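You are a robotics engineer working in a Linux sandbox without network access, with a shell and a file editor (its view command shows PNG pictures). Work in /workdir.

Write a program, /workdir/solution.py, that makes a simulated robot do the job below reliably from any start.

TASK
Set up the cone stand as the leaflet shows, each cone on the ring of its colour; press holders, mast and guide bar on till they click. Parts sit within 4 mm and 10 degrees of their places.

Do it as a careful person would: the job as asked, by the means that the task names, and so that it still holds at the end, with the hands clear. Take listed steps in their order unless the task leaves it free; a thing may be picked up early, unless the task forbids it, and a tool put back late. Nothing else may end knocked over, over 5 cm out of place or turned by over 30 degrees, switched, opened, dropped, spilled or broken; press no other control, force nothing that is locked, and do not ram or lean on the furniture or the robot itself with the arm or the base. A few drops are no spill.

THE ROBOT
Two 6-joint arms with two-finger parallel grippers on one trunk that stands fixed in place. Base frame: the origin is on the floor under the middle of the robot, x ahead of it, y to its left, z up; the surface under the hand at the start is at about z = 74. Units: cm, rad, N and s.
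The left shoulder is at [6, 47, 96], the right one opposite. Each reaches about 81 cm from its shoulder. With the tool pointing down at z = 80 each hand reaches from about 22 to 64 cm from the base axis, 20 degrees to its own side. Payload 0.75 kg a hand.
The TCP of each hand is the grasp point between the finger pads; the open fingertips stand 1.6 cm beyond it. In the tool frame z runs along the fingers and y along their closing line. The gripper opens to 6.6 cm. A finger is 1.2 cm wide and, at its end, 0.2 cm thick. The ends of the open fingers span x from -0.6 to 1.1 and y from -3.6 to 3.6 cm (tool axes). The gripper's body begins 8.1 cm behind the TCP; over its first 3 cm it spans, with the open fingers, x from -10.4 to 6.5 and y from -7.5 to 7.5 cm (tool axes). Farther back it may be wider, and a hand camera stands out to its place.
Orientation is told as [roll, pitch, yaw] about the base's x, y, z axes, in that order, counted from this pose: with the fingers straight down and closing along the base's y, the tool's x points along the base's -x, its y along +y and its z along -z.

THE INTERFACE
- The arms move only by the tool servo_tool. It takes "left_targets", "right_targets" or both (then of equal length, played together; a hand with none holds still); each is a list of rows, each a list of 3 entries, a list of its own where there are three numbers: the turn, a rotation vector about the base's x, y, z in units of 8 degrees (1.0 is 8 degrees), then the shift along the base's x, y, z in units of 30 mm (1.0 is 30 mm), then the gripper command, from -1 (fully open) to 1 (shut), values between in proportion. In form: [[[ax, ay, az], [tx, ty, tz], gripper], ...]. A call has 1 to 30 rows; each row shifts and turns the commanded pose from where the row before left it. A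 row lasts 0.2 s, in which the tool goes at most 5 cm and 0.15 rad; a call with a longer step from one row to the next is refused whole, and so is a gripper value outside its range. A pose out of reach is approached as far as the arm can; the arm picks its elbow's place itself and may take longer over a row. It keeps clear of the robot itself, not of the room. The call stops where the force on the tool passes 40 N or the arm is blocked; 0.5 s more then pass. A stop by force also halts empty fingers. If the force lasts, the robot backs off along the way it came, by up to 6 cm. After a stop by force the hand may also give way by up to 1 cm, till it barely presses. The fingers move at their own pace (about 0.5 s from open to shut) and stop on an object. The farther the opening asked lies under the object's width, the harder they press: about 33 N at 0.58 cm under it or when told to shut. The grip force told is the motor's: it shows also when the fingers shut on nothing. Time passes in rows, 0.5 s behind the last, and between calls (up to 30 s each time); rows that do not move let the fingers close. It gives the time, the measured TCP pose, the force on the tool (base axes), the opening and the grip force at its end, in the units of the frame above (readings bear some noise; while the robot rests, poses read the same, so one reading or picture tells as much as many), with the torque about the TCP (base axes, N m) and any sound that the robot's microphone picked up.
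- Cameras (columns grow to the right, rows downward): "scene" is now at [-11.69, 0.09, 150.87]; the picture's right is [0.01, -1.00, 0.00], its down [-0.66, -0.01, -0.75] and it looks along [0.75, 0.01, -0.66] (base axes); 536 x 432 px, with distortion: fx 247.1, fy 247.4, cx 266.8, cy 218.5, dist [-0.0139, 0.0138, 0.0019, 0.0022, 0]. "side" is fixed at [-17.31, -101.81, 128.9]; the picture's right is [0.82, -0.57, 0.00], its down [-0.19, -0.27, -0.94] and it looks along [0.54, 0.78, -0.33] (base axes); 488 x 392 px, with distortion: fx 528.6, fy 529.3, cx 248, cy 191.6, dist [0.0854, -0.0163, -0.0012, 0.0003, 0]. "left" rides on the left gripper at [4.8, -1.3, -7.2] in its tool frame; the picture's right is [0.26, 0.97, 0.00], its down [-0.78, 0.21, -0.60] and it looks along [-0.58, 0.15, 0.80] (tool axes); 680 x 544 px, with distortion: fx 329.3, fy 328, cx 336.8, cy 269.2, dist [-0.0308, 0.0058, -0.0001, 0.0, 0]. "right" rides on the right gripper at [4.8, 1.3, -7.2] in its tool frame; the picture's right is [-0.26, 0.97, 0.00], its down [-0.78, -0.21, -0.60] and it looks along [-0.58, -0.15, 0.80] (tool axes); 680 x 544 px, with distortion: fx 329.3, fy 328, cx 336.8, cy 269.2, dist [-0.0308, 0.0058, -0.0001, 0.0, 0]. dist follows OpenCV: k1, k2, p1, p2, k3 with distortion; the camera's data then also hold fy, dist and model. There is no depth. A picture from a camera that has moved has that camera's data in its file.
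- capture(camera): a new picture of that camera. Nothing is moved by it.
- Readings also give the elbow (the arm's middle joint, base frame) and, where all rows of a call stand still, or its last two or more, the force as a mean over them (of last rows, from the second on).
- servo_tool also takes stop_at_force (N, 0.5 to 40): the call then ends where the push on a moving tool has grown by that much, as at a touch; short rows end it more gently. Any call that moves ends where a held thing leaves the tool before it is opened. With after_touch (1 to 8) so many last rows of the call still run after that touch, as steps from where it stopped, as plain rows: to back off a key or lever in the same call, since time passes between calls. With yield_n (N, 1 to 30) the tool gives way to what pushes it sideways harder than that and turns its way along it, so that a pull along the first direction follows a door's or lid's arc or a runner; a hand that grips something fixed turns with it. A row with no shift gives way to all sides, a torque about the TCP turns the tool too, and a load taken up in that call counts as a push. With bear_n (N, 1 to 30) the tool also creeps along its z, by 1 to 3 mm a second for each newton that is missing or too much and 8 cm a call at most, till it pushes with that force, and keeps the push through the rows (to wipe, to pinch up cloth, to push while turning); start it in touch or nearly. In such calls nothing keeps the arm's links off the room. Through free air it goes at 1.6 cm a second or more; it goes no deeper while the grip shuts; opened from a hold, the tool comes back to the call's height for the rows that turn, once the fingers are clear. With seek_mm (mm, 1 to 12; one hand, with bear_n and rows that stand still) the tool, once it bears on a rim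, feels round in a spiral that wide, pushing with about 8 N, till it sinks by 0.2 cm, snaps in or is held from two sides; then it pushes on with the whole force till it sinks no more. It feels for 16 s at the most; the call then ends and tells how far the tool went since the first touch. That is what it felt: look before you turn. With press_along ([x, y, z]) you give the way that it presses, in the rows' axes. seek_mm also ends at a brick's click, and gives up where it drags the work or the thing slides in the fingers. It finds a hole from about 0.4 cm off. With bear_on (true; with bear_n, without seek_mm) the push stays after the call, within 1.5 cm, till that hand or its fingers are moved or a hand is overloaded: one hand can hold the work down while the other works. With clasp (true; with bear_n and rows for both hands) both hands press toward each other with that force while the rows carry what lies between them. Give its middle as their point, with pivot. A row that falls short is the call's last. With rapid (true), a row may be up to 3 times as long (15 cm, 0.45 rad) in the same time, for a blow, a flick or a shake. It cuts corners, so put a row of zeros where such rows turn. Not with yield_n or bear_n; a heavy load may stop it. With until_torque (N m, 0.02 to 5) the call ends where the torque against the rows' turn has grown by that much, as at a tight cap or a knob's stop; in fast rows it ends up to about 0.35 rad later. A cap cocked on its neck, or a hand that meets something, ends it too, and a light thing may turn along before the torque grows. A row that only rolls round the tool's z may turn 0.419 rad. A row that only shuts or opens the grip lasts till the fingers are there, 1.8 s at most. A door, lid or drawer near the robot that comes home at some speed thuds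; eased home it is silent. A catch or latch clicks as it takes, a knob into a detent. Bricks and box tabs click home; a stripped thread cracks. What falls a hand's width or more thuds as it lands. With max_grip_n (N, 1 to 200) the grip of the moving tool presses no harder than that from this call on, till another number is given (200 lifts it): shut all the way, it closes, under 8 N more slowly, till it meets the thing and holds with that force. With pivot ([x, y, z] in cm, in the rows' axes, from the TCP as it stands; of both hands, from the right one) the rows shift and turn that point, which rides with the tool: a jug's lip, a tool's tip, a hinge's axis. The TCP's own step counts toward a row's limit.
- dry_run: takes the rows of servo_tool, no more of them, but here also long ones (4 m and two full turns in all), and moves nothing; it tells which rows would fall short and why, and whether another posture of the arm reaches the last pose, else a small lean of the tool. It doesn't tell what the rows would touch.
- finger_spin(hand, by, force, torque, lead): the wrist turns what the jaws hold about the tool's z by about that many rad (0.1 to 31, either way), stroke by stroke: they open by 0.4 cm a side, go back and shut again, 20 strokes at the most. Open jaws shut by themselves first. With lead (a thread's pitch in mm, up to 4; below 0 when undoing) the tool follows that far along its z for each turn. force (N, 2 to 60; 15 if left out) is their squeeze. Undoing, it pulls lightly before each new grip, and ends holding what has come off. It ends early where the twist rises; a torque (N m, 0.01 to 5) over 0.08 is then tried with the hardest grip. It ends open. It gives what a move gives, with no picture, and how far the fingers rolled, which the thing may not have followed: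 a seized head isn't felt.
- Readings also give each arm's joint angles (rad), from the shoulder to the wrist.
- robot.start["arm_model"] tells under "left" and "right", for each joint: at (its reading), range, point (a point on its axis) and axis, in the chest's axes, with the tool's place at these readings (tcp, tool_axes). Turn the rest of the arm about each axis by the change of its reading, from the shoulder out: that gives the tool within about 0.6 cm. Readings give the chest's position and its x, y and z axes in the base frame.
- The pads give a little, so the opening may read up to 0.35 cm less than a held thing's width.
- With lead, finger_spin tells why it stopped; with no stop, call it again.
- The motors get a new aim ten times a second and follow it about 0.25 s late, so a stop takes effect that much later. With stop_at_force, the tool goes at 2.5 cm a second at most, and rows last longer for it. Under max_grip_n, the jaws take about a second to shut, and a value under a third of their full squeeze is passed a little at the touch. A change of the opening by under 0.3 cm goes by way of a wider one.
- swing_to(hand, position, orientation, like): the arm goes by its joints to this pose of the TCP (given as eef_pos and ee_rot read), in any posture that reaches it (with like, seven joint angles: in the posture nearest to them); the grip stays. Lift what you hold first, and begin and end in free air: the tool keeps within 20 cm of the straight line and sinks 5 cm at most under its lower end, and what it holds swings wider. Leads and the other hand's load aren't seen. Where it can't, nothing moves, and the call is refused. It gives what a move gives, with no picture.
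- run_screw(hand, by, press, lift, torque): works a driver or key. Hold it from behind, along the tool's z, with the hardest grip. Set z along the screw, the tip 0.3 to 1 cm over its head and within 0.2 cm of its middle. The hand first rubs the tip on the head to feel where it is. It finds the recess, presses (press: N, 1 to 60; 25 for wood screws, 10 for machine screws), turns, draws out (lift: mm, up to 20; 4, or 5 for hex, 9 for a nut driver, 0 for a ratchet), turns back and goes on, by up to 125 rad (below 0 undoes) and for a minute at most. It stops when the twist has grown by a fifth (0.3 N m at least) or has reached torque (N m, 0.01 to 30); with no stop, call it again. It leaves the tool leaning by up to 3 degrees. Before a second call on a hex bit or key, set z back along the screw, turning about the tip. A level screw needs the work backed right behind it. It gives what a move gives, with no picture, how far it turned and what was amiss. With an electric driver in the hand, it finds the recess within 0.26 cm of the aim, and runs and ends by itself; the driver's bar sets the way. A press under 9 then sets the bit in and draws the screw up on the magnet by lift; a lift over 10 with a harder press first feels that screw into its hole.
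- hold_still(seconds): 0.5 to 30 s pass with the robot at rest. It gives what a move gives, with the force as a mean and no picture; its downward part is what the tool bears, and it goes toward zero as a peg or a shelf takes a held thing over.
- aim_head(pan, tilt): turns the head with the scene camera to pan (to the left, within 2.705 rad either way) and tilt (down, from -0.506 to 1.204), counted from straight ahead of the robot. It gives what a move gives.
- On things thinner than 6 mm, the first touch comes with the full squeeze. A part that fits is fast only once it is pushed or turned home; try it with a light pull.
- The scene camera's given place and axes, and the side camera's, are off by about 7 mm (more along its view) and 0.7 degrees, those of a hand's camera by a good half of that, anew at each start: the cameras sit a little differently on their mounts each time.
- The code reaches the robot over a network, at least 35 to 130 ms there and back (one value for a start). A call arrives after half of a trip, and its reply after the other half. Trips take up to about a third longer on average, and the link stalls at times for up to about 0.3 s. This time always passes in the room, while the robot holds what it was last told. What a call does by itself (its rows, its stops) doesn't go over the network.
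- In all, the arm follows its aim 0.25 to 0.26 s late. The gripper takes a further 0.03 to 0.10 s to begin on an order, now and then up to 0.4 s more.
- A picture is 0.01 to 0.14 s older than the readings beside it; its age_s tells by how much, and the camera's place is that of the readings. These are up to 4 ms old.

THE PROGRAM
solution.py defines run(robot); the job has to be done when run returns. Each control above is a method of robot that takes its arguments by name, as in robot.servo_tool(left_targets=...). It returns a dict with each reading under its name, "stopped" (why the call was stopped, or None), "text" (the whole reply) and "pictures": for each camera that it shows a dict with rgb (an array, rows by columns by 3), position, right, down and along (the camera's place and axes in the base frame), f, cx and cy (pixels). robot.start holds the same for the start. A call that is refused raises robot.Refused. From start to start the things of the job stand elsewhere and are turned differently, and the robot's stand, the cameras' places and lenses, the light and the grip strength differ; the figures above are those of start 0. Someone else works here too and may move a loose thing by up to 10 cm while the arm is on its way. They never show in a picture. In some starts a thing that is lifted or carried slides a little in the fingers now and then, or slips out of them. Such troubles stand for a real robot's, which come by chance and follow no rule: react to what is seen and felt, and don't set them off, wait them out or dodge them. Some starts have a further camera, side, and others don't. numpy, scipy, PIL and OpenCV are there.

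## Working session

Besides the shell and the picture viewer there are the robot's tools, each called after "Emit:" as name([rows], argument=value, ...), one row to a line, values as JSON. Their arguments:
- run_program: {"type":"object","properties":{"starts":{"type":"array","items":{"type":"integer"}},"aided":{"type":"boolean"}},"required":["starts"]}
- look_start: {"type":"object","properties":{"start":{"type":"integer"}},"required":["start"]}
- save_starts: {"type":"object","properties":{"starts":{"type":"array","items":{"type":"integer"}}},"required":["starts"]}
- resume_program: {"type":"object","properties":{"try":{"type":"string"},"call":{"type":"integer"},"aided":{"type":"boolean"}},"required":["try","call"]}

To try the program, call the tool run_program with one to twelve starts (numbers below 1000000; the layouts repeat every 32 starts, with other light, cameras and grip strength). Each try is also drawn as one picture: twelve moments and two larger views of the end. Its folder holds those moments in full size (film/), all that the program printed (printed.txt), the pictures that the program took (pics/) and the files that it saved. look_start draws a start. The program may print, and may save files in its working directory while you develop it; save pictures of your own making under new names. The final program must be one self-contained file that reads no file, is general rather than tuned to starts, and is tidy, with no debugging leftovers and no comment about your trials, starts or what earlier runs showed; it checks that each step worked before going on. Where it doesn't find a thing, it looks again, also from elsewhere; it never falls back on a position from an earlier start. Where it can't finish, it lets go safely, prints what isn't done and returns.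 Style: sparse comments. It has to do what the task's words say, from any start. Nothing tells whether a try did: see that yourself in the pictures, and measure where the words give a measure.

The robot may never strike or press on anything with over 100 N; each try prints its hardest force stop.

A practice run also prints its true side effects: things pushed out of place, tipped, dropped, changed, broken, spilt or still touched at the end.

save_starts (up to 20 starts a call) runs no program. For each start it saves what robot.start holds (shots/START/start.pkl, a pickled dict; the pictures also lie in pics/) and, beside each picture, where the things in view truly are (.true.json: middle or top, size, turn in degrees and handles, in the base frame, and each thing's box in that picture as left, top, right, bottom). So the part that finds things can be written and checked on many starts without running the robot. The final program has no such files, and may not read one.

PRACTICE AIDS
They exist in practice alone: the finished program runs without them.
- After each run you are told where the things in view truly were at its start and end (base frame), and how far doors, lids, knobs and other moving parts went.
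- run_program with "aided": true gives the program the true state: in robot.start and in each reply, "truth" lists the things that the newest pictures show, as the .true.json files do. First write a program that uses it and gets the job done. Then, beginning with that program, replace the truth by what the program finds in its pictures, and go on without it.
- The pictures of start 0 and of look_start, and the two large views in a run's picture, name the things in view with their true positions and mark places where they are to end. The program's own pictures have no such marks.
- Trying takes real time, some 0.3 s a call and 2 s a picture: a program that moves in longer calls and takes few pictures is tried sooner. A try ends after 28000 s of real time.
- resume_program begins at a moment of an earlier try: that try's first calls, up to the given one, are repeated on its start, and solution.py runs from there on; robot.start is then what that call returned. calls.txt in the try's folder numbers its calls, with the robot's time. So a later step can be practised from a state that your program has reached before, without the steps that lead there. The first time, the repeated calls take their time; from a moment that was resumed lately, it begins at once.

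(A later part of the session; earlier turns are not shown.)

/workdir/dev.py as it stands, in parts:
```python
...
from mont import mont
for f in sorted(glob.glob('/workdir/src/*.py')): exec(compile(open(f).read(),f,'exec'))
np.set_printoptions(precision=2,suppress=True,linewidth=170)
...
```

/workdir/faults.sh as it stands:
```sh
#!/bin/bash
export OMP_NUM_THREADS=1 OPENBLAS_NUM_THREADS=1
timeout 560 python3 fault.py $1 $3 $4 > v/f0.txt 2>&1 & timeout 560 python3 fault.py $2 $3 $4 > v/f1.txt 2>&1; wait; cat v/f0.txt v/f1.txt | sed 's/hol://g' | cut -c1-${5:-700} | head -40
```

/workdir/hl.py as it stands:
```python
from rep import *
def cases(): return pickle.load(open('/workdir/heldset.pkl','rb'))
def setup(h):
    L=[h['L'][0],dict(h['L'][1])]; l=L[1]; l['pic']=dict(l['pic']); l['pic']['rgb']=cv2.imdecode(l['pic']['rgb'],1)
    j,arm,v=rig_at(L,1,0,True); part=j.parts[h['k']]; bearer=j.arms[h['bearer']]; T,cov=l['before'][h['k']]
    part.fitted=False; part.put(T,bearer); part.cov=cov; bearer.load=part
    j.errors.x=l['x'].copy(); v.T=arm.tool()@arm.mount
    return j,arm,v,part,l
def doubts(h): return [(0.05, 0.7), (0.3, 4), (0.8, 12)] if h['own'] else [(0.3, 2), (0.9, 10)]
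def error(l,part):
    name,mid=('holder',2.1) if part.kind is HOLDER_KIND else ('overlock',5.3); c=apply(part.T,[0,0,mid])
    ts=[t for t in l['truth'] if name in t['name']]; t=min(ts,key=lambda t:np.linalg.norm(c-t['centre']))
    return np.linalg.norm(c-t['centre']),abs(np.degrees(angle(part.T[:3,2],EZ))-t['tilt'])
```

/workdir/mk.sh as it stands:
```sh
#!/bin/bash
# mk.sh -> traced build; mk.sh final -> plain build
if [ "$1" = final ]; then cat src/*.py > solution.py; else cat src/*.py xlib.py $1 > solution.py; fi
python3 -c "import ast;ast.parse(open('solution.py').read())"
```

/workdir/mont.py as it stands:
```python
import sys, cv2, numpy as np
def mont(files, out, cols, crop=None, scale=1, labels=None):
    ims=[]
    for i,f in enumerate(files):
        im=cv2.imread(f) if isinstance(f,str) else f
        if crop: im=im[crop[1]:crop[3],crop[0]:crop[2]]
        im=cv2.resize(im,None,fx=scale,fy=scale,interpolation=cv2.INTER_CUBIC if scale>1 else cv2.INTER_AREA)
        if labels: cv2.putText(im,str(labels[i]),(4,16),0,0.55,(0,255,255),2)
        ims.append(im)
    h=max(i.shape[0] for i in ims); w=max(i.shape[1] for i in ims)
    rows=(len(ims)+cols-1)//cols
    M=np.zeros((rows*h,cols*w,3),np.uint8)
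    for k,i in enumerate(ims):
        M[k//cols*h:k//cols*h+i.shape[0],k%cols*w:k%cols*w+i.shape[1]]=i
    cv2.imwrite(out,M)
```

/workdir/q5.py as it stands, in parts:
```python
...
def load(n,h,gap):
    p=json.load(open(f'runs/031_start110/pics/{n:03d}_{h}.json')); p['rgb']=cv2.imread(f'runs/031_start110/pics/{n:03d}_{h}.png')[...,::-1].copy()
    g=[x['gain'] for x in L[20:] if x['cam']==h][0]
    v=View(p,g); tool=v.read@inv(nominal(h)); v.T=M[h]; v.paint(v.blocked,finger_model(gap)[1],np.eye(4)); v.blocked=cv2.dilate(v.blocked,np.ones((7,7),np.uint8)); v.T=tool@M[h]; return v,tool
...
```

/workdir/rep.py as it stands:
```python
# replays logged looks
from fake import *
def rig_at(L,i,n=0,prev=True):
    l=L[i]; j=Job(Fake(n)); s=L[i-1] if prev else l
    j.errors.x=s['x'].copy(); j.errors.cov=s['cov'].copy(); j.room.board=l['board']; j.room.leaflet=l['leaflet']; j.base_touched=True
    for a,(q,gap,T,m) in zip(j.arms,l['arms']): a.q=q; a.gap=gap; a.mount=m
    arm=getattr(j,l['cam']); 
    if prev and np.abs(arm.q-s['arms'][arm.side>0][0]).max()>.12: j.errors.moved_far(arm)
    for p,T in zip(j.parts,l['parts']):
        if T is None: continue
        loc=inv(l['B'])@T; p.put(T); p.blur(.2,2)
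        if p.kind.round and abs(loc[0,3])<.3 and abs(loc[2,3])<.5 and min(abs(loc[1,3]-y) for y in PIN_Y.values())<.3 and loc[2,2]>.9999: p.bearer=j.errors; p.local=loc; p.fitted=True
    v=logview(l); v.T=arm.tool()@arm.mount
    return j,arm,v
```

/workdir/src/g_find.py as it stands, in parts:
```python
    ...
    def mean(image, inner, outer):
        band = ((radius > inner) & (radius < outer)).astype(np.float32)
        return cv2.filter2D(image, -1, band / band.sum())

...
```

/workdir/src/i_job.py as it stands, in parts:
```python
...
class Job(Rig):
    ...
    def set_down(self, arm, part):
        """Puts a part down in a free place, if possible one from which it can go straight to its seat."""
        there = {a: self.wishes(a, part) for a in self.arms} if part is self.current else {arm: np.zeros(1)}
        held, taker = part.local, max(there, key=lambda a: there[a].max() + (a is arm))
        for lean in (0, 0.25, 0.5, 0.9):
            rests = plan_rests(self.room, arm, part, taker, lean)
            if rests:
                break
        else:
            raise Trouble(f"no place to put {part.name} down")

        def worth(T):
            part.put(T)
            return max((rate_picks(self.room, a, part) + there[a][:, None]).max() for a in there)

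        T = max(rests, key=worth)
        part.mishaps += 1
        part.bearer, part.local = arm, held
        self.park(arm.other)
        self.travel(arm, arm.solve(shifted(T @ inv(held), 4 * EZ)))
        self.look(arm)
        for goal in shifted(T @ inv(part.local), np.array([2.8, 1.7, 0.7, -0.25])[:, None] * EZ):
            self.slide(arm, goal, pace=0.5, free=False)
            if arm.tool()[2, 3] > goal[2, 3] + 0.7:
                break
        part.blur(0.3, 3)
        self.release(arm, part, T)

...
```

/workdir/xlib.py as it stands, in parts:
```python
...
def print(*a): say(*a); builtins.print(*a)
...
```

```bash
cd /workdir && python3 - <<'EOF' 2>&1 | tail
import pickle,glob,numpy as np
Z=[]
for f in glob.glob('runs/02[7-9]*/moves.pkl')+glob.glob('runs/03*/moves.pkl'):
    for m in pickle.load(open(f,'rb')):
        if m['load']: Z.append((m['J']@m['miss'])[2])
Z=np.array(Z); print(len(Z),np.percentile(Z,[.1,1,5,50,95,99,99.9]).round(2),(Z>.7).mean())
EOF
(./faults.sh 0,3,9,14,20 5,11,17,28,31 1 1 2>&1 | tail -12 | cut -c1-260)
```

```text
2006 [-1.05 -0.65 -0.4  -0.    0.38  0.58  0.76] 0.00448654037886341
0 OK   real SEARCH L5 !a_holder_didn't_click <stop> !left_arm_was_stopped:_blocked R5 L5 <slide> R5 red:R5 gre:L5 yel:R3 HAND <slide> INSPECT- !yellow_cone_doesn't_sit_right yel:L6 SEARCH yel:L6 blu:L3 HAND <stop> !right_arm_was_stopped:_blocked <slide> INSPEC
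3 FAIL NOTREAL SEARCH R5 !a_holder_didn't_click L5 <miss> !hand_missed_a_holder SEARCH L6 <slide> <slide> L5 <miss> !hand_missed_a_holder SEARCH L6 R5 <someone> yel:R5 SEARCH red:R4 <drop> !red_cone_slipped_out_of_hand SEARCH red:R5 gre:L5 <slide> blu:L5 mas:L
9 OK   real SEARCH L5 <miss> !hand_missed_a_holder SEARCH L5 R5 <slide> !a_holder_didn't_click !a_holder_didn't_click <slide> !a_holder_didn't_click DOWN R7 R5 <slide> <slide> R5 SEARCH R6 <stop> !right_arm_was_stopped:_blocked R6 gre:L5 <someone> red:R5 SEARC
14 OK   real SEARCH L5 <stop> !left_arm_was_stopped:_blocked L5 R5 <miss> !hand_missed_a_holder SEARCH R5 R4 <slide> blu:L5 SEARCH blu:L5 <stop> !left_arm_was_stopped:_blocked <slide> INSPECT- !blue_cone_doesn't_sit_right gre:L5 red:L5 <stop> !left_arm_was_sto
20 OK   real SEARCH L5 R5 L5 R5 yel:R5 blu:L5 red:L5 gre:L5 <drop> !green_cone_slipped_out_of_hand SEARCH gre:L5 <stop> !left_arm_was_stopped:_blocked <slide> INSPECT- !green_cone_doesn't_sit_right gre:L6 <slide> INSPECT- !green_cone_doesn't_sit_right gre:L8 m
5 OK   real SEARCH R5 <drop> !a_holder_slipped_out_of_hand INSPECT- SEARCH L5 L5 <slide> !a_holder_didn't_click <slide> R5 R-11 DOWN R-8 DOWN R4 yel:R5 <slide> red:R5 gre:L5 blu:L2 HAND mas:R3 gui:L4 | sim 559 cpu 26
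11 OK   real SEARCH R5 <slide> <drop> !a_holder_slipped_out_of_hand INSPECT- SEARCH L5 SEARCH L5 SEARCH L5 L5 R4 !a_holder_didn't_click R4 yel:R4 red:R5 gre:R5 <miss> !hand_missed_green_cone SEARCH gre:L5 blu:L3 HAND mas:R2 HAND gui:L1 HAND | sim 587 cpu 18
17 OK   real SEARCH R5 <slide> R5 L5 <slide> L5 <slide> blu:L5 yel:R5 red:R5 <stop> !right_arm_was_stopped:_blocked gre:L5 mas:R2 HAND gui:L-9 DOWN gui:L1 <stop> !left_arm_was_stopped:_blocked gui:L2 HAND | sim 529 cpu 18
28 OK   real SEARCH R5 L5 L5 L5 blu:L5 gre:L5 SEARCH gre:L6 <slide> <stop> !left_arm_was_stopped:_blocked <slide> yel:R3 <slide> !yellow_cone_wasn't_seen_in_other_hand HAND red:R0 HAND mas:L3 <someone> SEARCH mas:L2 gui:L-9 <stop> !left_arm_was_stopped:_blocke
31 OK   real SEARCH L5 <stop> !left_arm_was_stopped:_blocked <someone> !a_holder_didn't_click R5 <stop> !right_arm_was_stopped:_blocked SEARCH L5 R3 yel:R5 <stop> !right_arm_was_stopped:_blocked yel:R4 <slide> <slide> red:R5 blu:L5 gre:L2 HAND mas:L3 gui:L4 <s
```

```bash
cd /workdir && cat faults.sh; OMP_NUM_THREADS=1 python3 fault.py 3 1 1 2>&1 | tail -3 | cut -c200-900; sed -i 's/goal\[2, 3\] + 0.7:/goal[2, 3] + 0.8:/' src/i_job.py
```

```text
#!/bin/bash
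export OMP_NUM_THREADS=1 OPENBLAS_NUM_THREADS=1
timeout 560 python3 fault.py $1 $3 $4 > v/f0.txt 2>&1 & timeout 560 python3 fault.py $2 $3 $4 > v/f1.txt 2>&1; wait; cat v/f0.txt v/f1.txt | sed 's/hol://g' | cut -c1-${5:-700} | head -40
red:R4 <drop> !red_cone_slipped_out_of_hand SEARCH red:R5 gre:L5 <slide> blu:L5 mas:L3 gui:NONE !no_grip_on_guide_bar SEARCH gui:NONE !no_grip_on_guide_bar SEARCH gui:NONE !no_grip_on_guide_bar SEARCH gui:NONE !no_grip_on_guide_bar SEARCH gui:NONE !no_grip_on_guide_bar SEARCH gui:NONE !no_grip_on_guide_bar SEARCH gui:NONE !no_grip_on_guide_bar SEARCH gui:NONE !no_grip_on_guide_bar | sim 480 cpu 49
```

```bash
cd /workdir && cat fault.py | cut -c1-260; sed -n 1,113p src/f_plan.py; sed -n 146,205p src/f_plan.py
```

```text
# stand-in with its own truth and random faults: finds exceptions and loops in the recovery code
from fake import *
import dev
GAP={HOLDER_KIND:3.4,CONE_KIND:4.3,MAST_KIND:.9,BAR_KIND:1.2}
class Real:
    def __init__(s,kind,T,look): s.kind=kind; s.T=T; s.hands={}; s.locked=False; s.look=look; s.seated=False
class FaultRobot(Fake):
    def hold_still(s,**k): return dict(s.state,heard=None,stopped=None)
    def servo_tool(s,**k):
        job=s.job; rng=job.rng; name='left' if 'left_targets' in k else 'right'; arm=getattr(job,name); st=s.state; rows=k[name+'_targets']
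        assert 1<=len(rows)<=30
        T=T0=s.cmd[name]; stop=None
        if len(rows)>6 and rng.random()<job.p*.01: rows=rows[:rng.integers(1,len(rows))]; stop='blocked'; job.notes.append('<stop>')
        for r,t,g in rows:
            assert np.linalg.norm(r)*8*DEG<=.15 and np.linalg.norm(t)*3<=5 and -1<=g<=1,(r,t,g)
            T=nudge(T,np.r_[np.array(t)*3,np.array(r)*8*DEG])
        s.cmd[name]=T; s.rows+=len(rows)+3; q=inverse(arm.side,T); W=shifted(T,arm.shoulder); gap=3.3*(1-g); far=np.linalg.norm(between(T0,T)[:3])
        mine=[r for r in job.real if name in r.hands]
        if gap<.1 and not mine and st[name+'_finger_gap']>.1:
            mine=[r for r in job.real if min(x.distance(apply(inv(r.T),apply(W,PINCH))) for x in r.kind.solids)<.8][:1]
            if mine and rng.random()<job.p*.05: mine=[]; job.notes.append('<miss>')
            for r in mine: r.hands[name]=inv(W)@r.T
        for r in mine:
            if gap>=.1:
                del r.hands[name]
                if not r.hands and not r.locked: job.land(r)
            else:
                if not r.locked: r.T=W@r.hands[name]; r.seated=False
                gap=GAP[r.kind]
                if far>2 and len(r.hands)==1 and not r.locked:
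                    u=rng.random()
                    if u<job.p*.03: del r.hands[name]; gap=0; job.notes.append('<drop>'); job.land(r,True)
                    elif u<job.p*.08:
                        d=rng.normal(size=2)*.4; r.hands[name]=pose(PINCH+[d[0],0,d[1]],about(1,rng.normal()*10*DEG))@pose(-PINCH)@r.hands[name]; r.T=W@r.hands[name]; job.notes.append('<slide>')
        if far>10 and rng.random()<job.p*.02:
            r=job.real[rng.integers(10)]
            if not r.hands and not r.locked and not r.seated: job.notes.append('<someone>'); job.land(r,True,5)
        st.update({name+'_eef_pos':W[:3,3],name+'_ee_rot':Rotation.from_matrix(W[:3,:3]@np.diag([-1.,1,-1])).as_euler('xyz'),name+'_joint angles':np.insert(q,2,0),name+'_finger_gap':gap,'stopped':stop,'heard':None})
        return dict(st)
class FaultJob(FakeJob):
    def __init__(s,n,seed,p):
        super().__init__(n,seed%2); s.robot.__class__=FaultRobot; s.p=p; s.rng=np.random.default_rng(1000*seed+n)
        s.real=[Real(p.kind,T,p.look) for p,T in zip(s.parts,s.truth[3])]
    def land(s,r,fall=False,far=3):
        B=s.truth[0]; l=inv(B)@r.T; k=r.kind; part=s.parts[s.real.index(r)]
        if r.T[2,2]>.97 and k.round and abs(l[0,3])<.6 and min(abs(l[1,3]-y) for y in PIN_Y.values())<.6 and l[2,3]<4:
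            r.T=B@pose([0,min(PIN_Y.values(),key=lambda y:abs(y-l[1,3])),.28 if k is CONE_KIND else .1]); r.seated=True; return
        P=apply(r.T,np.concatenate([p.points for p in part.pieces]))
        if not fall and (P[:,2]-s.room.ground(P)).min()<1.2: return
        if not fall: s.notes.append('<FELL>')
        for i in range(400):
            R=k.rests[s.rng.integers(len(k.rests))][0]
            if .3<abs(R[2,2])<.99 and k.round and R[2,2]>0: continue
            m=apply(r.T,k.middle)+np.r_[s.rng.normal(size=2)*(far+i/30),0]; T=resting(s.room,part,R,m+50*EZ,-EZ); S=apply(T,k.shell[:,:3])
            bodies=[(x.kind.solids,x.T) for x in s.real if x is not r]+[(BASE_SOLIDS,B),(RESTS,s.room.board),(LEAFLET_SOLIDS,s.room.leaflet),(TRUNK,pose())]
            if distances(bodies,S,3).min()>.8 and np.ptp(s.room.ground(S))==0 and apply(inv(s.room.board),S)[:,0].min()>-19: break
        r.T=T; r.seated=False
    def twin(s,p):
        c=[r for r in s.real if r.kind is p.kind and r.look==p.look]; r=min(c,key=lambda r:np.linalg.norm(apply(r.T,r.kind.middle)-p.middle))
        T=min((r.T@t for t in p.kind.turns),key=lambda T:np.abs(T-p.T).sum())
        return T if np.linalg.norm(apply(T,p.kind.middle)-p.middle)<(2.5 if p.loose else 6) and p.kind.differ(T[:3,:3],p.T[:3,:3])<.7 else None
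    def measure(s,p,view,arm,*a):
        T=s.twin(p)
        if T is None or s.rng.random()<s.p*.05:
            if T is None and p.loose: s.lose(p)
            return False
        p.put(T,p.bearer); p.cov=None; p.blur(.1,1); return True
    def look(s,arm,*w):
        v=types.SimpleNamespace(base=s.rng.random()>s.p*.03,found={})
        for p in s.parts:
            if p.known and (p.bearer in s.arms or p in w or p.loose and np.linalg.norm(p.middle-arm.tool()[:3,3])<22): v.found[p]=s.measure(p,v,arm)
        return v
    def search(s,needed):
        s.notes.append('SEARCH')
        for a in s.arms: s.park(a)
        for r in s.real:
            c=[p for p in s.parts if p.kind is r.kind and p.look==r.look]
            if not r.seated and not r.locked and not any(p.known and np.linalg.norm(p.middle-apply(r.T,r.kind.middle))<2.5 for p in c):
                for p in [p for p in c if not p.known][:1]: p.put(r.T); p.blur(.3,3)
        s.room.unsure=False
        for p in needed:
            if not p.known: raise Trouble(p.name+" wasn't found")
    def press(s,arm,part,eye):
        s.slide(arm,s.raised(part,0)); r=[r for r in s.real if arm.name in r.hands]
        if part.kind.clicks and r and s.rng.random()>s.p*.15 and np.linalg.norm(r[0].T[:3,3]-s.seat(part)[:3,3])<.6: arm.heard.append('snap'); r[0].locked=True; r[0].T=s.seat(part)
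        return s.clicked()
    def choose_grip(s,part):
        r=Job.choose_grip(s,part); nm=part.name.split()[1][:3]; s.notes.append(f'{nm}:{r[1].name[0].upper()}{r[0]:.0f}' if r else nm+':NONE'); return r
    enter=Job.enter
    def inspect(s,p,arm=None):
        r=super().inspect(p,arm)
        if not r: s.notes.append('INSPECT-')
        return r
if __name__=='__main__':
    for n in [int(a) for a in sys.argv[1].split(',')]:
        t0=time.process_time(); j=FaultJob(n,int(sys.argv[2]),float(sys.argv[3])); dev.print=lambda *a,**k: j.notes.append('!'+str(a[-1]).replace('the ','').replace(' ','_')); j.work(); j.finish()
        print(n,'OK  ' if all(p.fitted for p in j.parts) else 'FAIL','real' if all(r.locked or r.seated and r.kind is CONE_KIND for r in j.real) else 'NOTREAL',' '.join(j.notes),f'| sim {j.robot.rows*.2:.0f} cpu {time.process_time()-t0:.0f}',flush=True)


# ---------------------------------------------------------------- choosing grips and viewpoints

BACK = 7.0
PARKED = np.array([0.0, -0.35, 1.75, 0.0, 1.5, 0.0])


def backed(T, d):
    return T @ pose(-d * EZ)


def best_first(scores, count):
    """Indices of the highest finite scores."""
    order = np.argsort(-scores, axis=None)[:count]
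    return [np.unravel_index(i, scores.shape) for i in order if np.isfinite(scores.flat[i])]


def rate_stops(room, arm, tools, gap, bodies, lift, back=BACK, slack=0.0):
    """Scores tool poses that the open hand comes to, or leaves, along its fingers; it must also reach lift higher."""
    shape, tools = tools.shape[:-2], tools.reshape(-1, 4, 4)
    stops = arm.solve(np.array([backed(tools, k * back) for k in (0, 0.3, 0.65, 1)] + [shifted(tools, lift * EZ)]))
    ease = arm.ease(stops).min(0) + slack
    good = np.flatnonzero((ease > 0) & (np.abs(stops - stops[0]).max((0, 2)) < 0.7))
    clear = np.full(len(tools), 1.0)
    for q, wanted in zip(stops, (0, 0.1, 0.25, 0.4)):
        if len(good):
            clear[good] = np.minimum(clear[good], room.clearance(arm, q[good], gap, bodies) - wanted + 1.5 * slack)
            good = good[clear[good] > 0]
    scores = np.full(len(tools), -np.inf)
    scores[good] = np.sqrt(ease[good]) + 2 * np.sqrt(clear[good]) - 0.1 * np.abs(stops[0, good, 3])
    return scores.reshape(shape)


def rate_picks(room, arm, part, without=()):
    """Scores, by grip and turn, for taking a part from where it lies."""
    kind, bodies = part.kind, room.bodies(without)
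    tools = part.T @ kind.turns @ (kind.grips @ pose(-0.4 * ~kind.firm[:, None] * EZ))[:, None]
    scores = rate_stops(room, arm, tools, kind.wide, bodies, 4.5)
    if scores.max() < 0.7:
        scores = rate_stops(room, arm, tools, kind.wide, bodies, 4.5, slack=0.2) - 2
    return scores + kind.likings[:, None] / 2


def rate_seats(room, arm, part, seat, more=()):
    """Scores, by grip and turn, for lowering a part into a seat and letting go of it."""
    kind = part.kind
    bodies = room.bodies([part]) + [(kind.solids, seat), *more]
    scores = rate_stops(room, arm, seat @ kind.turns @ kind.grips[:, None], kind.narrow, bodies, kind.entry + 2.2, 4.5)
    return scores + np.where(kind.steady, kind.likings / 2, -np.inf)[:, None]


def best_turn(room, arm, part, seat):
    """The turn in which the part, as it is held now, goes best into the seat; None if in none."""
    kind = part.kind
    tools = seat @ kind.turns @ inv(part.local)
    for slack in (0, 0.2):
        scores = rate_stops(room, arm, tools, kind.narrow, room.bodies([part]), kind.entry + 2.2, 4.5, slack)
        if np.isfinite(scores).any():
            return kind.turns[scores.argmax()]
    return None


def plan_handover(room, giver, part, held, wishes):
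    """Where to hold a part out and how the other hand takes it: (score, giver's joints, grip, turn), or None.

    held is the giver's grip, wishes are scores for the taker's grips."""
    kind, taker = part.kind, giver.other
    turns = np.arange(0, len(kind.turns), 1 + kind.round)
    pairs = np.array([(g, t) for g, in best_first(wishes, 600 // len(turns)) for t in turns]).reshape(-1, 2)
    if not len(pairs):
        return None
    grips = kind.turns[pairs[:, 1]] @ kind.grips[pairs[:, 0]]
    mine, theirs = (hand_balls(arm.side, kind.wide) for arm in (giver, taker))
    gaps = np.min([apart(apply(backed(grips, d), theirs[:, :3]), theirs[:, 3] + theirs[:, 4],
                         apply(held, mine[:, :3]), mine[:, 3] + mine[:, 4]) for d in (0, 3)], 0)
    own = np.min([distances([(kind.solids, pose())], apply(backed(grips, d), theirs[:, :3]), 9) - theirs[:, 3] - theirs[:, 4]
                  for d in (0, 3)], (0, 2))
    worth = np.where((gaps > 0.5) & (own > 0.45), wishes[pairs[:, 0]] + np.minimum(gaps, 2.5) / 2, -np.inf)
    chosen = [i for i, in best_first(worth, 60)]
    if not chosen:
        return None
    pairs, grips, worth = pairs[chosen], grips[chosen], worth[chosen]

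    base = room.errors.frame()[:3, 3]
    spots = np.c_[room.random.uniform(max(base[0] - 21, 27), base[0] - 3, 2500), room.random.uniform(-14, 14, 2500),
                  room.random.uniform(90, 106, 2500)]
    R = Rotation.from_quat(room.random.normal(size=(2500, 4))).as_matrix()
    stations = pose(spots - R @ kind.middle, R)
    q = giver.solve(stations @ held)
    ease = np.minimum(giver.ease(q), giver.ease(giver.solve(backed(stations @ held, 5))))
    stations, q, ease, spots = (a[ease > 0.3] for a in (stations, q, ease, spots))
    if not len(q):
        return None
    bodies = room.bodies([part])
    clear = room.clearance(giver, q, kind.wide, bodies, held, kind.shell)
    tools = stations[:, None] @ grips
    taking = np.minimum(taker.ease(taker.solve(tools)), taker.ease(taker.solve(backed(tools, BACK))))
    eyes = (backed(tools, BACK) @ taker.mount)[..., :3, 3]
    sights = unit(tools[..., :3, 3] - eyes)
    behind = eyes[..., 0] + sights[..., 0] * (eyes[..., 2] - BOARD_Z) / np.maximum(-sights[..., 2], 0.01) - base[0]
    before_wood = soft(-sights[..., 2], 0.2, 0.6) * soft(np.abs(behind + 7), 17, 10)
    scores = worth + taking + 0.8 * before_wood + (ease - spots[:, 2] / 20 + 4.5 - 0.15 * np.abs(q[:, 3]))[:, None]
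    for s, g in best_first(np.where((taking > 0.3) & (clear > 2.2)[:, None], scores, -np.inf), 40):
        there = room.standing(giver, q[s])
        stops = taker.solve(np.array([backed(tools[s, g], d) for d in (0, 3, BACK)]))
        arms = apart(*(a[:, -11:] if a.ndim > 1 else a[-11:] for a in taker.balls(stops, kind.wide)), *there)
        if np.ptp(stops, axis=0).max() < 0.7 and arms.min() > 1.5 \
                and room.clearance(taker, stops, kind.wide, bodies).min() > 2:
            return scores[s, g], q[s], pairs[g, 0], pairs[g, 1]
    return None


            gaps = distances(room.obstacles([part]), shell + np.arange(0, length + 0.1, 0.5)[:, None, None] * way, 1).min(1)
            if gaps.min() < min(gaps[0], 0.8) - 0.2:
                break
            moved.put(shifted(part.T, length * way))
            options.append((max(rate_picks(ghost, arm, moved).max() for arm in arms) - length / 3, length))
        if options and np.isfinite(max(options)[0]):
            yield max(options)[0], way, max(options)[1]


def plan_shove(room, arms, part):
    """How shut fingertips push a part out of a tight place: (arm, the tool's first pose, shift), or None."""
    leans = Rotation.from_rotvec(np.concatenate([ring(lean * DEG, n=12) for lean in (10, 20, 30, 40)])).as_matrix()
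    bodies, options = room.bodies([part]), []
    for worth, way, length in shove_targets(room, arms, part):
        R = np.concatenate([leans @ np.stack([np.cross(EZ, closing), closing, -EZ], 1) for closing in (way, -way)])
        line = part.middle - np.arange(0, 15, 0.05)[:, None] * way
        for standoff, _, height in block((-0.1, 0.15, 0.4, 0.9), [0], np.array([0.3, 0.65]) * part.kind.width):
            tip = line[distances([(part.kind.solids, part.T)], line, 1) < standoff][-1]
            tip[2] = room.ground(part.middle) + height
            tools, shift = pose(tip - R @ FINGERTIP, R), (length + standoff) * way
            for arm in arms:
                stops = arm.solve(np.array([shifted(tools, d) for d in [5 * EZ, *np.linspace(0, shift, 4)]]))
                ease, clear = arm.ease(stops).min(0), np.min([room.clearance(arm, q, 0, bodies) for q in stops], 0)
                scores = np.where((ease > 0) & (clear > -0.1), 0.3 * ease + 2 * np.minimum(clear, 0.3) - R[:, 2, 2], -np.inf)
                options += [(scores[i] + worth + standoff - height, arm, tools[i], shift) for i, in best_first(scores, 1)]
    return max(options, key=lambda option: option[0])[1:] if options else None


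def plan_view(room, arm, points, distance, along, insist=1.0, later=None):
    """Joints from which the hand camera sees the points, from about that far and along about that direction.

    later are joints that the other arm will go to meanwhile."""
    target, eye = points.mean(0), arm.mount[:3, 3]
    sight = arm.mount[:3, :3] @ unit(np.array([0, -0.3, 1]))
    heading, tilt, roll, scale = (a.ravel() for a in np.meshgrid(
        np.arange(0, 360, 15), np.arange(0, 91, 15), (0, 60, -60, 120, -120, 180), (0.85, 1, 1.25, 1.6)))
    R = about(2, heading * DEG) @ about(1, np.pi - tilt * DEG) @ about(2, roll * DEG)
    tools = pose(target - (R @ (eye + (distance * scale)[:, None] * sight)[..., None])[..., 0], R)
    q = arm.solve(tools)
    scores = np.minimum(arm.ease(q), 0.6) + 2 * insist * (R @ sight) @ unit(along) - 2 * np.abs(np.log(scale))
    scores = np.where(arm.ease(q) > 0.1, scores - 0.08 * np.abs(q - arm.q).sum(1), -np.inf)
    chosen = [i for i, in best_first(scores, 500)]
    if not chosen:
        return None
    tools, q, scores = tools[chosen], q[chosen], scores[chosen]
    other = room.standing(arm.other)
    clear = np.minimum(room.clearance(arm, q, arm.span, room.bodies(wary=later is None), other=other),
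                       room.clearance(arm, q, arm.span, [], other=room.standing(arm.other, later)))
    if clear.max() < 1.5:
        return None
    tools, q, scores = (a[clear >= min(clear.max(), 2.2)] for a in (tools, q, scores))
    local, eyes = apply(inv(tools), points), apply(tools, [eye])
    C = apply(inv(arm.mount), local)
    seen = (np.abs(C[..., :2]) < C[..., 2:] * [0.9, 0.7]).all(-1)
    for piece in finger_model(arm.span)[1]:
        seen &= ~piece.hides(eye, local.reshape(-1, 3), 0.2).reshape(seen.shape)
    rays = points[:, None] + unit(eyes - points)[:, :, None] * np.r_[1.8:8:1.0, 8.5:0.8 * distance:1.5][:, None]
    seen &= distances(room.bodies(), rays, 0.5).min(-1) > 0.05
    seen &= apart(rays.reshape(seen.size, -1, 3), 0, other[0], other[1] - 0.3).reshape(seen.shape) > 0
    return q[np.argmax(scores + 5 * seen.mean(1))]
```

```bash
cd /workdir && sed -i "s#glob.glob('/workdir/src/\*.py')#glob.glob('/workdir/'+__import__('os').environ.get('SRC','src')+'/*.py')#" dev.py && export OMP_NUM_THREADS=1 && (timeout 560 python3 rp8.py 029,030 3 > v/o0.txt 2>&1 & SRC=src_old11 timeout 560 python3 rp8.py 029,030 3 > v/o1.txt 2>&1; wait); tail -22 v/o0.txt | cut -c1-200; echo OLD; tail -22 v/o1.txt | cut -c1-200
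```

```text
029_start0 
029_start1 21h(2.9,2/0)
029_start15 
029_start20 
030_start10 
030_start14 
030_start17 
030_start2 
030_start28 
030_start3 
030_start6 
030_start9 
174 looks 223s
('holder', 'lying', 'ok') 20
('holder', 'up', 'ok') 79
('holder', 'up', 'wrong') 1
('overlock', 'lying', 'ok') 17
('overlock', 'up', 'ok') 86
OLD
029_start0 
029_start1 21h(2.9,2/0)
029_start15 
029_start20 
030_start10 
030_start14 
030_start17 
030_start2 
030_start28 
030_start3 
030_start6 
030_start9 
174 looks 223s
('holder', 'lying', 'ok') 20
('holder', 'up', 'ok') 79
('holder', 'up', 'wrong') 1
('overlock', 'lying', 'ok') 17
('overlock', 'up', 'ok') 87
```

```bash
cd /workdir && ./mk.sh
```

```text
(no output)
```

Emit:
run_program(starts=[132,133,134,135,136,137,138,139,140,141,142,143], aided=true)

```text
start 132: the program ran to its end; ended at 720 s after 288 calls; force stops 0; side effects: none; picture: runs/033_start132/film.png
truly, at the start (base frame, cm): overlock cone middle [33.2, -17.9, 80.6], turned 55.0 degrees; overlock cone middle [54.5, 23.8, 80.6], turned -133.0 degrees; overlock cone middle [46.4, -28.0, 80.6], turned -118.0 degrees; overlock cone middle [72.3, 22.6, 76.4], turned 99.0 degrees; cone holder middle [47.2, 32.3, 76.1], turned 66.0 degrees; cone holder middle [40.3, 22.8, 77.4], turned 134.0 degrees; cone holder middle [61.0, -35.3, 77.4], turned -159.0 degrees; cone holder middle [36.9, -38.2, 76.1], turned 28.0 degrees; stand mast middle [42.5, -4.4, 76.6], turned -117.0 degrees; guide bar middle [31.2, 18.2, 74.9], turned 86.0 degrees; cone stand board middle [47.5, -4.5, 75.3], turned -90.0 degrees; stand base middle [53.0, -4.5, 78.3], turned -90.0 degrees; cone stand leaflet middle [76.1, -5.7, 87.3], turned -93.0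 degrees
truly, at the end (base frame, cm): overlock cone middle [53.1, 7.6, 83.1], turned 40.0 degrees; overlock cone middle [53.0, 0.2, 83.1], turned 132.0 degrees; overlock cone middle [53.0, -9.2, 83.1], turned -3.0 degrees; overlock cone middle [53.0, -16.6, 83.1], turned 147.0 degrees; cone holder middle [53.0, 7.5, 79.6], turned 129.0 degrees; cone holder middle [53.0, 0.3, 79.6], turned -29.0 degrees; cone holder middle [53.0, -16.5, 79.6], turned -130.0 degrees; cone holder middle [53.0, -9.3, 79.6], turned 173.0 degrees; stand mast middle [53.0, -4.5, 90.3], turned 90.0 degrees; guide bar middle [53.0, -4.5, 102.8], turned 90.0 degrees
The cone stand is set up.
sim 720 real 954 cpu 71 looks 74 fmax 13

start 133: the program ran to its end; ended at 748 s after 304 calls; force stops 0; side effects: none; picture: runs/033_start133/film.png
truly, at the start (base frame, cm): overlock cone middle [56.9, -27.1, 80.6], turned -91.0 degrees; overlock cone middle [45.5, 25.7, 80.6], turned 81.0 degrees; overlock cone middle [41.6, -29.8, 80.6], turned -161.0 degrees; overlock cone middle [66.3, 28.3, 76.4], turned -104.0 degrees; cone holder middle [27.7, 20.9, 77.4], turned 149.0 degrees; cone holder middle [48.8, 36.5, 76.1], turned -11.0 degrees; cone holder middle [38.5, -19.0, 77.4], turned -90.0 degrees; cone holder middle [27.7, -25.6, 77.4], turned 28.0 degrees; stand mast middle [37.5, 0.6, 76.6], turned -123.0 degrees; guide bar middle [32.1, -4.1, 76.4], turned -96.0 degrees; cone stand board middle [42.5, 0.5, 75.3], turned -90.0 degrees; stand base middle [48.0, 0.5, 78.3], turned -90.0 degrees; cone stand leaflet middle [72.1, 0.6, 87.3], turned -82.0 degrees
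truly, at the end (base frame, cm): overlock cone middle [48.0, 12.5, 83.1], turned 32.0 degrees; overlock cone middle [48.0, 5.2, 83.1], turned -127.0 degrees; overlock cone middle [47.9, -4.4, 83.1], turned -41.0 degrees; overlock cone middle [47.9, -11.5, 83.1], turned 23.0 degrees; cone holder middle [48.0, 5.3, 79.6], turned -93.0 degrees; cone holder middle [48.0, 12.5, 79.6], turned 112.0 degrees; cone holder middle [48.0, -11.5, 79.6], turned -27.0 degrees; cone holder middle [48.0, -4.3, 79.6], turned -75.0 degrees; stand mast middle [48.0, 0.5, 90.3], turned 91.0 degrees; guide bar middle [48.0, 0.5, 102.8], turned -90.0 degrees
Trouble: the red cone slipped out of the hand
The cone stand is set up.
sim 748 real 998 cpu 75 looks 80 fmax 11

start 134: the program ran to its end; ended at 761 s after 317 calls; force stops 0; side effects: none; picture: runs/033_start134/film.png
truly, at the start (base frame, cm): overlock cone middle [59.7, -26.9, 80.6], turned -83.0 degrees; overlock cone middle [50.1, 31.2, 80.6], turned -89.0 degrees; overlock cone middle [46.2, -33.3, 79.3], turned 101.0 degrees; overlock cone middle [57.7, 39.3, 76.4], turned -173.0 degrees; cone holder middle [36.7, 32.1, 77.0], turned 83.0 degrees; cone holder middle [42.0, -0.1, 77.4], turned -81.0 degrees; cone holder middle [54.7, -35.3, 76.1], turned -16.0 degrees; cone holder middle [37.0, -33.3, 76.1], turned 138.0 degrees; stand mast middle [47.5, 0.6, 76.6], turned -119.0 degrees; guide bar middle [46.2, -19.2, 76.1], turned 0.0 degrees; cone stand board middle [52.5, 0.5, 75.3], turned -90.0 degrees; stand base middle [58.0, 0.5, 78.3], turned -90.0 degrees
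truly, at the end (base frame, cm): overlock cone middle [58.0, 12.5, 83.1], turned 72.0 degrees; overlock cone middle [58.0, 5.4, 83.1], turned -33.0 degrees; overlock cone middle [58.2, -4.3, 83.1], turned -110.0 degrees; overlock cone middle [58.1, -11.4, 83.1], turned -65.0 degrees; cone holder middle [58.0, 12.5, 79.6], turned -65.0 degrees; cone holder middle [58.1, 5.3, 79.6], turned -35.0 degrees; cone holder middle [58.2, -11.5, 79.6], turned -92.0 degrees; cone holder middle [58.1, -4.3, 79.6], turned 150.0 degrees; stand mast middle [58.1, 0.5, 90.3], turned 91.0 degrees; guide bar middle [58.1, 0.5, 102.8], turned -89.0 degrees
The cone stand is set up.
sim 762 real 1035 cpu 78 looks 79 fmax 17

start 135: the program ran to its end; ended at 752 s after 318 calls; force stops 0; side effects: none; picture: runs/033_start135/film.png
truly, at the start (base frame, cm): overlock cone middle [61.6, -21.6, 80.6], turned 48.0 degrees; overlock cone middle [43.6, 40.9, 79.3], turned 69.0 degrees; overlock cone middle [48.3, -29.2, 79.3], turned -60.0 degrees; overlock cone middle [58.2, 45.5, 76.3], turned -168.0 degrees; cone holder middle [41.6, 26.4, 77.4], turned 29.0 degrees; cone holder middle [30.5, 29.0, 76.8], turned 179.0 degrees; cone holder middle [39.1, -30.2, 76.1], turned 14.0 degrees; cone holder middle [35.6, -14.8, 77.4], turned 98.0 degrees; stand mast middle [42.5, 5.6, 76.6], turned -122.0 degrees; guide bar middle [36.7, 5.5, 76.3], turned -90.0 degrees; cone stand board middle [47.5, 5.5, 75.3], turned -90.0 degrees; stand base middle [53.0, 5.5, 78.3], turned -90.0 degrees
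truly, at the end (base frame, cm): overlock cone middle [53.1, 17.6, 83.1], turned 124.0 degrees; overlock cone middle [53.1, 10.2, 83.1], turned -70.0 degrees; overlock cone middle [53.0, 0.8, 83.1], turned 98.0 degrees; overlock cone middle [53.0, -6.5, 83.1], turned -9.0 degrees; cone holder middle [53.0, 17.5, 79.6], turned -88.0 degrees; cone holder middle [53.0, 10.3, 79.6], turned -50.0 degrees; cone holder middle [53.0, -6.5, 79.6], turned 102.0 degrees; cone holder middle [53.0, 0.7, 79.6], turned -116.0 degrees; stand mast middle [53.0, 5.5, 90.3], turned 88.0 degrees; guide bar middle [53.0, 5.5, 102.8], turned -90.0 degrees
The cone stand is set up.
sim 752 real 1036 cpu 80 looks 82 fmax 13

start 136: the program ran to its end; ended at 770 s after 313 calls; force stops 0; side effects: none; picture: runs/033_start136/film.png
truly, at the start (base frame, cm): overlock cone middle [70.2, -19.4, 76.4], turned 43.0 degrees; overlock cone middle [47.1, 32.4, 80.6], turned -113.0 degrees; overlock cone middle [46.0, -28.5, 79.3], turned 58.0 degrees; overlock cone middle [40.6, 41.0, 79.3], turned -68.0 degrees; cone holder middle [30.3, 27.5, 76.8], turned -26.0 degrees; cone holder middle [31.1, 17.8, 76.9], turned 2.0 degrees; cone holder middle [50.4, -17.4, 77.4], turned -135.0 degrees; cone holder middle [31.1, -15.1, 76.9], turned 144.0 degrees; stand mast middle [42.5, 5.6, 76.6], turned -115.0 degrees; guide bar middle [36.7, 5.5, 76.3], turned -90.0 degrees; cone stand board middle [47.5, 5.5, 75.3], turned -90.0 degrees; stand base middle [53.0, 5.5, 78.3], turned -90.0 degrees
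truly, at the end (base frame, cm): overlock cone middle [53.1, 17.6, 83.1], turned 24.0 degrees; overlock cone middle [53.1, 10.4, 83.2], turned 174.0 degrees; overlock cone middle [53.0, 0.7, 83.1], turned -18.0 degrees; overlock cone middle [53.0, -6.4, 83.1], turned 163.0 degrees; cone holder middle [53.0, 17.5, 79.6], turned 79.0 degrees; cone holder middle [53.0, 10.3, 79.7], turned 137.0 degrees; cone holder middle [53.0, -6.5, 79.6], turned -43.0 degrees; cone holder middle [53.0, 0.7, 79.6], turned -1.0 degrees; stand mast middle [53.0, 5.5, 90.3], turned -89.0 degrees; guide bar middle [53.0, 5.5, 102.8], turned -90.0 degrees
The cone stand is set up.
sim 770 real 993 cpu 74 looks 79 fmax 14

start 137: the program ran to its end; ended at 627 s after 267 calls; force stops 0; side effects: none; picture: runs/033_start137/film.png
truly, at the start (base frame, cm): overlock cone middle [54.8, -37.0, 80.6], turned -47.0 degrees; overlock cone middle [49.0, 29.6, 76.3], turned -13.0 degrees; overlock cone middle [37.4, -28.0, 80.6], turned 102.0 degrees; overlock cone middle [60.0, 30.8, 76.4], turned 176.0 degrees; cone holder middle [44.4, 10.7, 77.4], turned 1.0 degrees; cone holder middle [34.5, 9.7, 77.4], turned 38.0 degrees; cone holder middle [39.7, -44.4, 76.1], turned -156.0 degrees; cone holder middle [48.2, -44.9, 76.1], turned 95.0 degrees; stand mast middle [42.5, -9.4, 76.6], turned -116.0 degrees; guide bar middle [34.8, -8.4, 76.1], turned -90.0 degrees; cone stand board middle [47.5, -9.5, 75.3], turned -90.0 degrees; stand base middle [53.0, -9.5, 78.3], turned -90.0 degrees; cone stand leaflet middle [77.3, -0.7, 87.3], turned -89.0 degrees
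truly, at the end (base frame, cm): overlock cone middle [53.0, 2.3, 83.2], turned -97.0 degrees; overlock cone middle [53.0, -4.8, 83.1], turned -58.0 degrees; overlock cone middle [52.9, -14.4, 83.1], turned 57.0 degrees; overlock cone middle [53.0, -21.4, 83.2], turned 32.0 degrees; cone holder middle [53.1, 2.5, 79.7], turned 59.0 degrees; cone holder middle [53.0, -4.7, 79.6], turned 49.0 degrees; cone holder middle [53.0, -14.3, 79.6], turned 139.0 degrees; cone holder middle [53.0, -21.5, 79.7], turned -73.0 degrees; stand mast middle [53.0, -9.5, 90.3], turned 89.0 degrees; guide bar middle [53.0, -9.5, 102.8], turned -89.0 degrees
The cone stand is set up.
sim 627 real 876 cpu 65 looks 68 fmax 13

start 138: the program ran to its end; ended at 712 s after 296 calls; force stops 0; side effects: none; picture: runs/033_start138/film.png
truly, at the start (base frame, cm): overlock cone middle [39.4, -45.4, 79.3], turned 130.0 degrees; overlock cone middle [36.9, 12.5, 80.6], turned -36.0 degrees; overlock cone middle [51.5, -30.9, 80.6], turned 155.0 degrees; overlock cone middle [51.8, 16.8, 80.6], turned -85.0 degrees; cone holder middle [28.4, 9.7, 77.4], turned -23.0 degrees; cone holder middle [44.6, 25.9, 76.1], turned 83.0 degrees; cone holder middle [33.3, -30.0, 77.4], turned -76.0 degrees; cone holder middle [50.7, -40.1, 77.4], turned -92.0 degrees; stand mast middle [37.5, -9.4, 76.6], turned -120.0 degrees; guide bar middle [31.7, -9.5, 76.3], turned -90.0 degrees; cone stand board middle [42.5, -9.5, 75.3], turned -90.0 degrees; stand base middle [48.0, -9.5, 78.3], turned -90.0 degrees; cone stand leaflet middle [74.2, -5.6, 87.3], turned -96.0 degrees
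truly, at the end (base frame, cm): overlock cone middle [48.0, 2.5, 83.1], turned 83.0 degrees; overlock cone middle [48.1, -4.6, 83.1], turned 87.0 degrees; overlock cone middle [47.9, -14.2, 83.1], turned 158.0 degrees; overlock cone middle [47.9, -21.4, 83.1], turned -97.0 degrees; cone holder middle [48.0, -4.7, 79.6], turned -48.0 degrees; cone holder middle [48.0, 2.5, 79.6], turned -174.0 degrees; cone holder middle [48.0, -14.3, 79.6], turned 45.0 degrees; cone holder middle [48.0, -21.5, 79.6], turned 79.0 degrees; stand mast middle [48.0, -9.5, 90.3], turned 91.0 degrees; guide bar middle [48.0, -9.5, 102.8], turned 90.0 degrees
The cone stand is set up.
sim 712 real 970 cpu 76 looks 74 fmax 14

start 139: the program ran to its end; ended at 737 s after 307 calls; force stops 0; side effects: none; picture: runs/033_start139/film.png
truly, at the start (base frame, cm): overlock cone middle [62.4, -44.4, 76.4], turned 176.0 degrees; overlock cone middle [40.0, 16.0, 80.6], turned -107.0 degrees; overlock cone middle [53.4, -40.6, 79.3], turned -77.0 degrees; overlock cone middle [58.6, 29.9, 79.3], turned -156.0 degrees; cone holder middle [47.2, 24.4, 77.4], turned -159.0 degrees; cone holder middle [37.3, 28.0, 76.9], turned -116.0 degrees; cone holder middle [53.4, -33.3, 77.4], turned 1.0 degrees; cone holder middle [66.4, -16.7, 77.4], turned 91.0 degrees; stand mast middle [47.5, -4.4, 76.6], turned -111.0 degrees; guide bar middle [38.0, -2.5, 76.1], turned 78.0 degrees; cone stand board middle [52.5, -4.5, 75.3], turned -90.0 degrees; stand base middle [58.0, -4.5, 78.3], turned -90.0 degrees
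truly, at the end (base frame, cm): overlock cone middle [58.0, 7.6, 83.1], turned -29.0 degrees; overlock cone middle [58.0, 0.3, 83.1], turned -150.0 degrees; overlock cone middle [57.9, -9.2, 83.1], turned -162.0 degrees; overlock cone middle [58.0, -16.5, 83.1], turned 79.0 degrees; cone holder middle [58.0, 7.5, 79.6], turned -114.0 degrees; cone holder middle [58.0, 0.3, 79.6], turned 82.0 degrees; cone holder middle [58.0, -9.3, 79.6], turned 120.0 degrees; cone holder middle [58.0, -16.5, 79.6], turned 93.0 degrees; stand mast middle [58.0, -4.5, 90.3], turned 90.0 degrees; guide bar middle [58.0, -4.5, 102.8], turned 90.0 degrees
Trouble: the guide bar slipped out of the hand
The cone stand is set up.
sim 737 real 987 cpu 64 looks 79 fmax 14

start 140: the program ran to its end; ended at 837 s after 351 calls; force stops 0; side effects: none; picture: runs/033_start140/film.png
truly, at the start (base frame, cm): overlock cone middle [58.8, -45.4, 76.4], turned 1.0 degrees; overlock cone middle [37.9, 32.0, 79.3], turned 47.0 degrees; overlock cone middle [47.7, -25.3, 80.6], turned -61.0 degrees; overlock cone middle [48.3, 20.1, 80.6], turned 4.0 degrees; cone holder middle [50.7, 30.3, 76.1], turned -33.0 degrees; cone holder middle [60.5, 27.7, 77.0], turned 69.0 degrees; cone holder middle [34.4, -22.0, 77.4], turned 24.0 degrees; cone holder middle [30.6, -30.9, 76.8], turned -140.0 degrees; stand mast middle [42.5, -4.4, 76.6], turned -116.0 degrees; guide bar middle [34.1, -2.7, 76.1], turned 90.0 degrees; cone stand board middle [47.5, -4.5, 75.3], turned -90.0 degrees; stand base middle [53.0, -4.5, 78.3], turned -90.0 degrees
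truly, at the end (base frame, cm): overlock cone middle [52.9, 7.5, 83.1], turned 123.0 degrees; overlock cone middle [53.1, 0.3, 83.1], turned 127.0 degrees; overlock cone middle [52.9, -9.4, 83.1], turned 66.0 degrees; overlock cone middle [52.9, -16.5, 83.1], turned 66.0 degrees; cone holder middle [53.0, 7.5, 79.6], turned 56.0 degrees; cone holder middle [52.9, 0.3, 79.6], turned 58.0 degrees; cone holder middle [52.9, -16.5, 79.6], turned 13.0 degrees; cone holder middle [52.9, -9.3, 79.6], turned 110.0 degrees; stand mast middle [52.9, -4.5, 90.3], turned 89.0 degrees; guide bar middle [52.9, -4.5, 102.8], turned 90.0 degrees
Trouble: a holder has turned in the hand
Trouble: the hand missed the blue cone
The cone stand is set up.
sim 836 real 1101 cpu 87 looks 90 fmax 14

start 141: the program ran to its end; ended at 811 s after 336 calls; force stops 0; side effects: none; picture: runs/033_start141/film.png
truly, at the start (base frame, cm): overlock cone middle [41.7, -12.8, 80.6], turned 90.0 degrees; overlock cone middle [47.6, 36.1, 80.6], turned -170.0 degrees; overlock cone middle [70.8, -26.4, 76.4], turned -18.0 degrees; overlock cone middle [66.6, 31.5, 79.3], turned 166.0 degrees; cone holder middle [38.9, 29.1, 77.4], turned 78.0 degrees; cone holder middle [58.0, 40.3, 76.1], turned -90.0 degrees; cone holder middle [30.3, -13.2, 76.8], turned 167.0 degrees; cone holder middle [41.7, -22.4, 77.4], turned -88.0 degrees; stand mast middle [42.5, 5.6, 76.6], turned -113.0 degrees; guide bar middle [36.1, 8.3, 76.2], turned 84.0 degrees; cone stand board middle [47.5, 5.5, 75.3], turned -90.0 degrees; stand base middle [53.0, 5.5, 78.3], turned -90.0 degrees
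truly, at the end (base frame, cm): overlock cone middle [52.9, 17.5, 83.2], turned 46.0 degrees; overlock cone middle [53.1, 10.3, 83.1], turned 26.0 degrees; overlock cone middle [52.9, 0.8, 83.1], turned 136.0 degrees; overlock cone middle [53.0, -6.4, 83.1], turned 164.0 degrees; cone holder middle [53.0, 10.3, 79.6], turned -56.0 degrees; cone holder middle [53.0, 17.5, 79.7], turned -125.0 degrees; cone holder middle [53.0, 0.7, 79.6], turned 73.0 degrees; cone holder middle [53.0, -6.5, 79.6], turned 120.0 degrees; stand mast middle [53.0, 5.5, 90.3], turned -88.0 degrees; guide bar middle [53.0, 5.5, 102.8], turned 90.0 degrees
Trouble: the guide bar has turned in the hand
The cone stand is set up.
sim 811 real 1118 cpu 87 looks 88 fmax 13

start 142: the program ran to its end; ended at 719 s after 302 calls; force stops 0; side effects: none; picture: runs/033_start142/film.png
truly, at the start (base frame, cm): overlock cone middle [55.9, -14.7, 80.6], turned 90.0 degrees; overlock cone middle [52.8, 39.8, 79.3], turned 28.0 degrees; overlock cone middle [40.6, -12.4, 80.6], turned -147.0 degrees; overlock cone middle [43.6, 27.1, 80.6], turned 68.0 degrees; cone holder middle [37.7, 38.4, 76.8], turned -35.0 degrees; cone holder middle [55.8, 25.1, 77.4], turned 177.0 degrees; cone holder middle [35.7, -20.6, 76.8], turned -70.0 degrees; cone holder middle [47.3, -28.0, 76.1], turned 34.0 degrees; stand mast middle [47.5, 5.6, 76.6], turned -110.0 degrees; guide bar middle [37.7, 6.5, 76.1], turned -90.0 degrees; cone stand board middle [52.5, 5.5, 75.3], turned -90.0 degrees; stand base middle [58.0, 5.5, 78.3], turned -90.0 degrees
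truly, at the end (base frame, cm): overlock cone middle [57.9, 17.4, 83.1], turned 104.0 degrees; overlock cone middle [57.9, 10.2, 83.1], turned 102.0 degrees; overlock cone middle [57.9, 0.7, 83.1], turned -100.0 degrees; overlock cone middle [57.9, -6.6, 83.1], turned 127.0 degrees; cone holder middle [58.0, 10.3, 79.6], turned 110.0 degrees; cone holder middle [58.0, 17.5, 79.6], turned -142.0 degrees; cone holder middle [57.9, 0.7, 79.6], turned 161.0 degrees; cone holder middle [57.9, -6.5, 79.6], turned -86.0 degrees; stand mast middle [57.9, 5.5, 90.3], turned -88.0 degrees; guide bar middle [57.9, 5.5, 102.8], turned -89.0 degrees
The cone stand is set up.
sim 719 real 987 cpu 65 looks 76 fmax 16

start 143: the program ran to its end; ended at 796 s after 335 calls; force stops 0; side effects: none; picture: runs/033_start143/film.png
truly, at the start (base frame, cm): overlock cone middle [39.9, -19.0, 80.6], turned -118.0 degrees; overlock cone middle [49.0, 24.3, 80.6], turned 25.0 degrees; overlock cone middle [46.3, -34.1, 79.3], turned 0.0 degrees; overlock cone middle [57.2, 34.9, 79.3], turned -142.0 degrees; cone holder middle [37.3, 36.0, 76.1], turned -111.0 degrees; cone holder middle [35.9, 19.5, 77.4], turned 23.0 degrees; cone holder middle [30.3, -27.8, 76.8], turned -88.0 degrees; cone holder middle [55.8, -34.5, 76.1], turned -106.0 degrees; stand mast middle [42.5, 0.6, 76.6], turned -115.0 degrees; guide bar middle [31.4, -1.4, 74.9], turned -86.0 degrees; cone stand board middle [47.5, 0.5, 75.3], turned -90.0 degrees; stand base middle [53.0, 0.5, 78.3], turned -90.0 degrees
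truly, at the end (base frame, cm): overlock cone middle [52.8, 12.6, 83.1], turned -136.0 degrees; overlock cone middle [53.0, 5.3, 83.1], turned -90.0 degrees; overlock cone middle [53.0, -4.1, 83.1], turned -57.0 degrees; overlock cone middle [52.9, -11.4, 83.1], turned -112.0 degrees; cone holder middle [52.9, 12.6, 79.6], turned 116.0 degrees; cone holder middle [52.9, 5.4, 79.6], turned -120.0 degrees; cone holder middle [52.9, -11.4, 79.6], turned 134.0 degrees; cone holder middle [52.9, -4.2, 79.6], turned -120.0 degrees; stand mast middle [52.9, 0.6, 90.3], turned 90.0 degrees; guide bar middle [52.9, 0.6, 102.8], turned -90.0 degrees
The cone stand is set up.
sim 796 real 1068 cpu 64 looks 84 fmax 14
```

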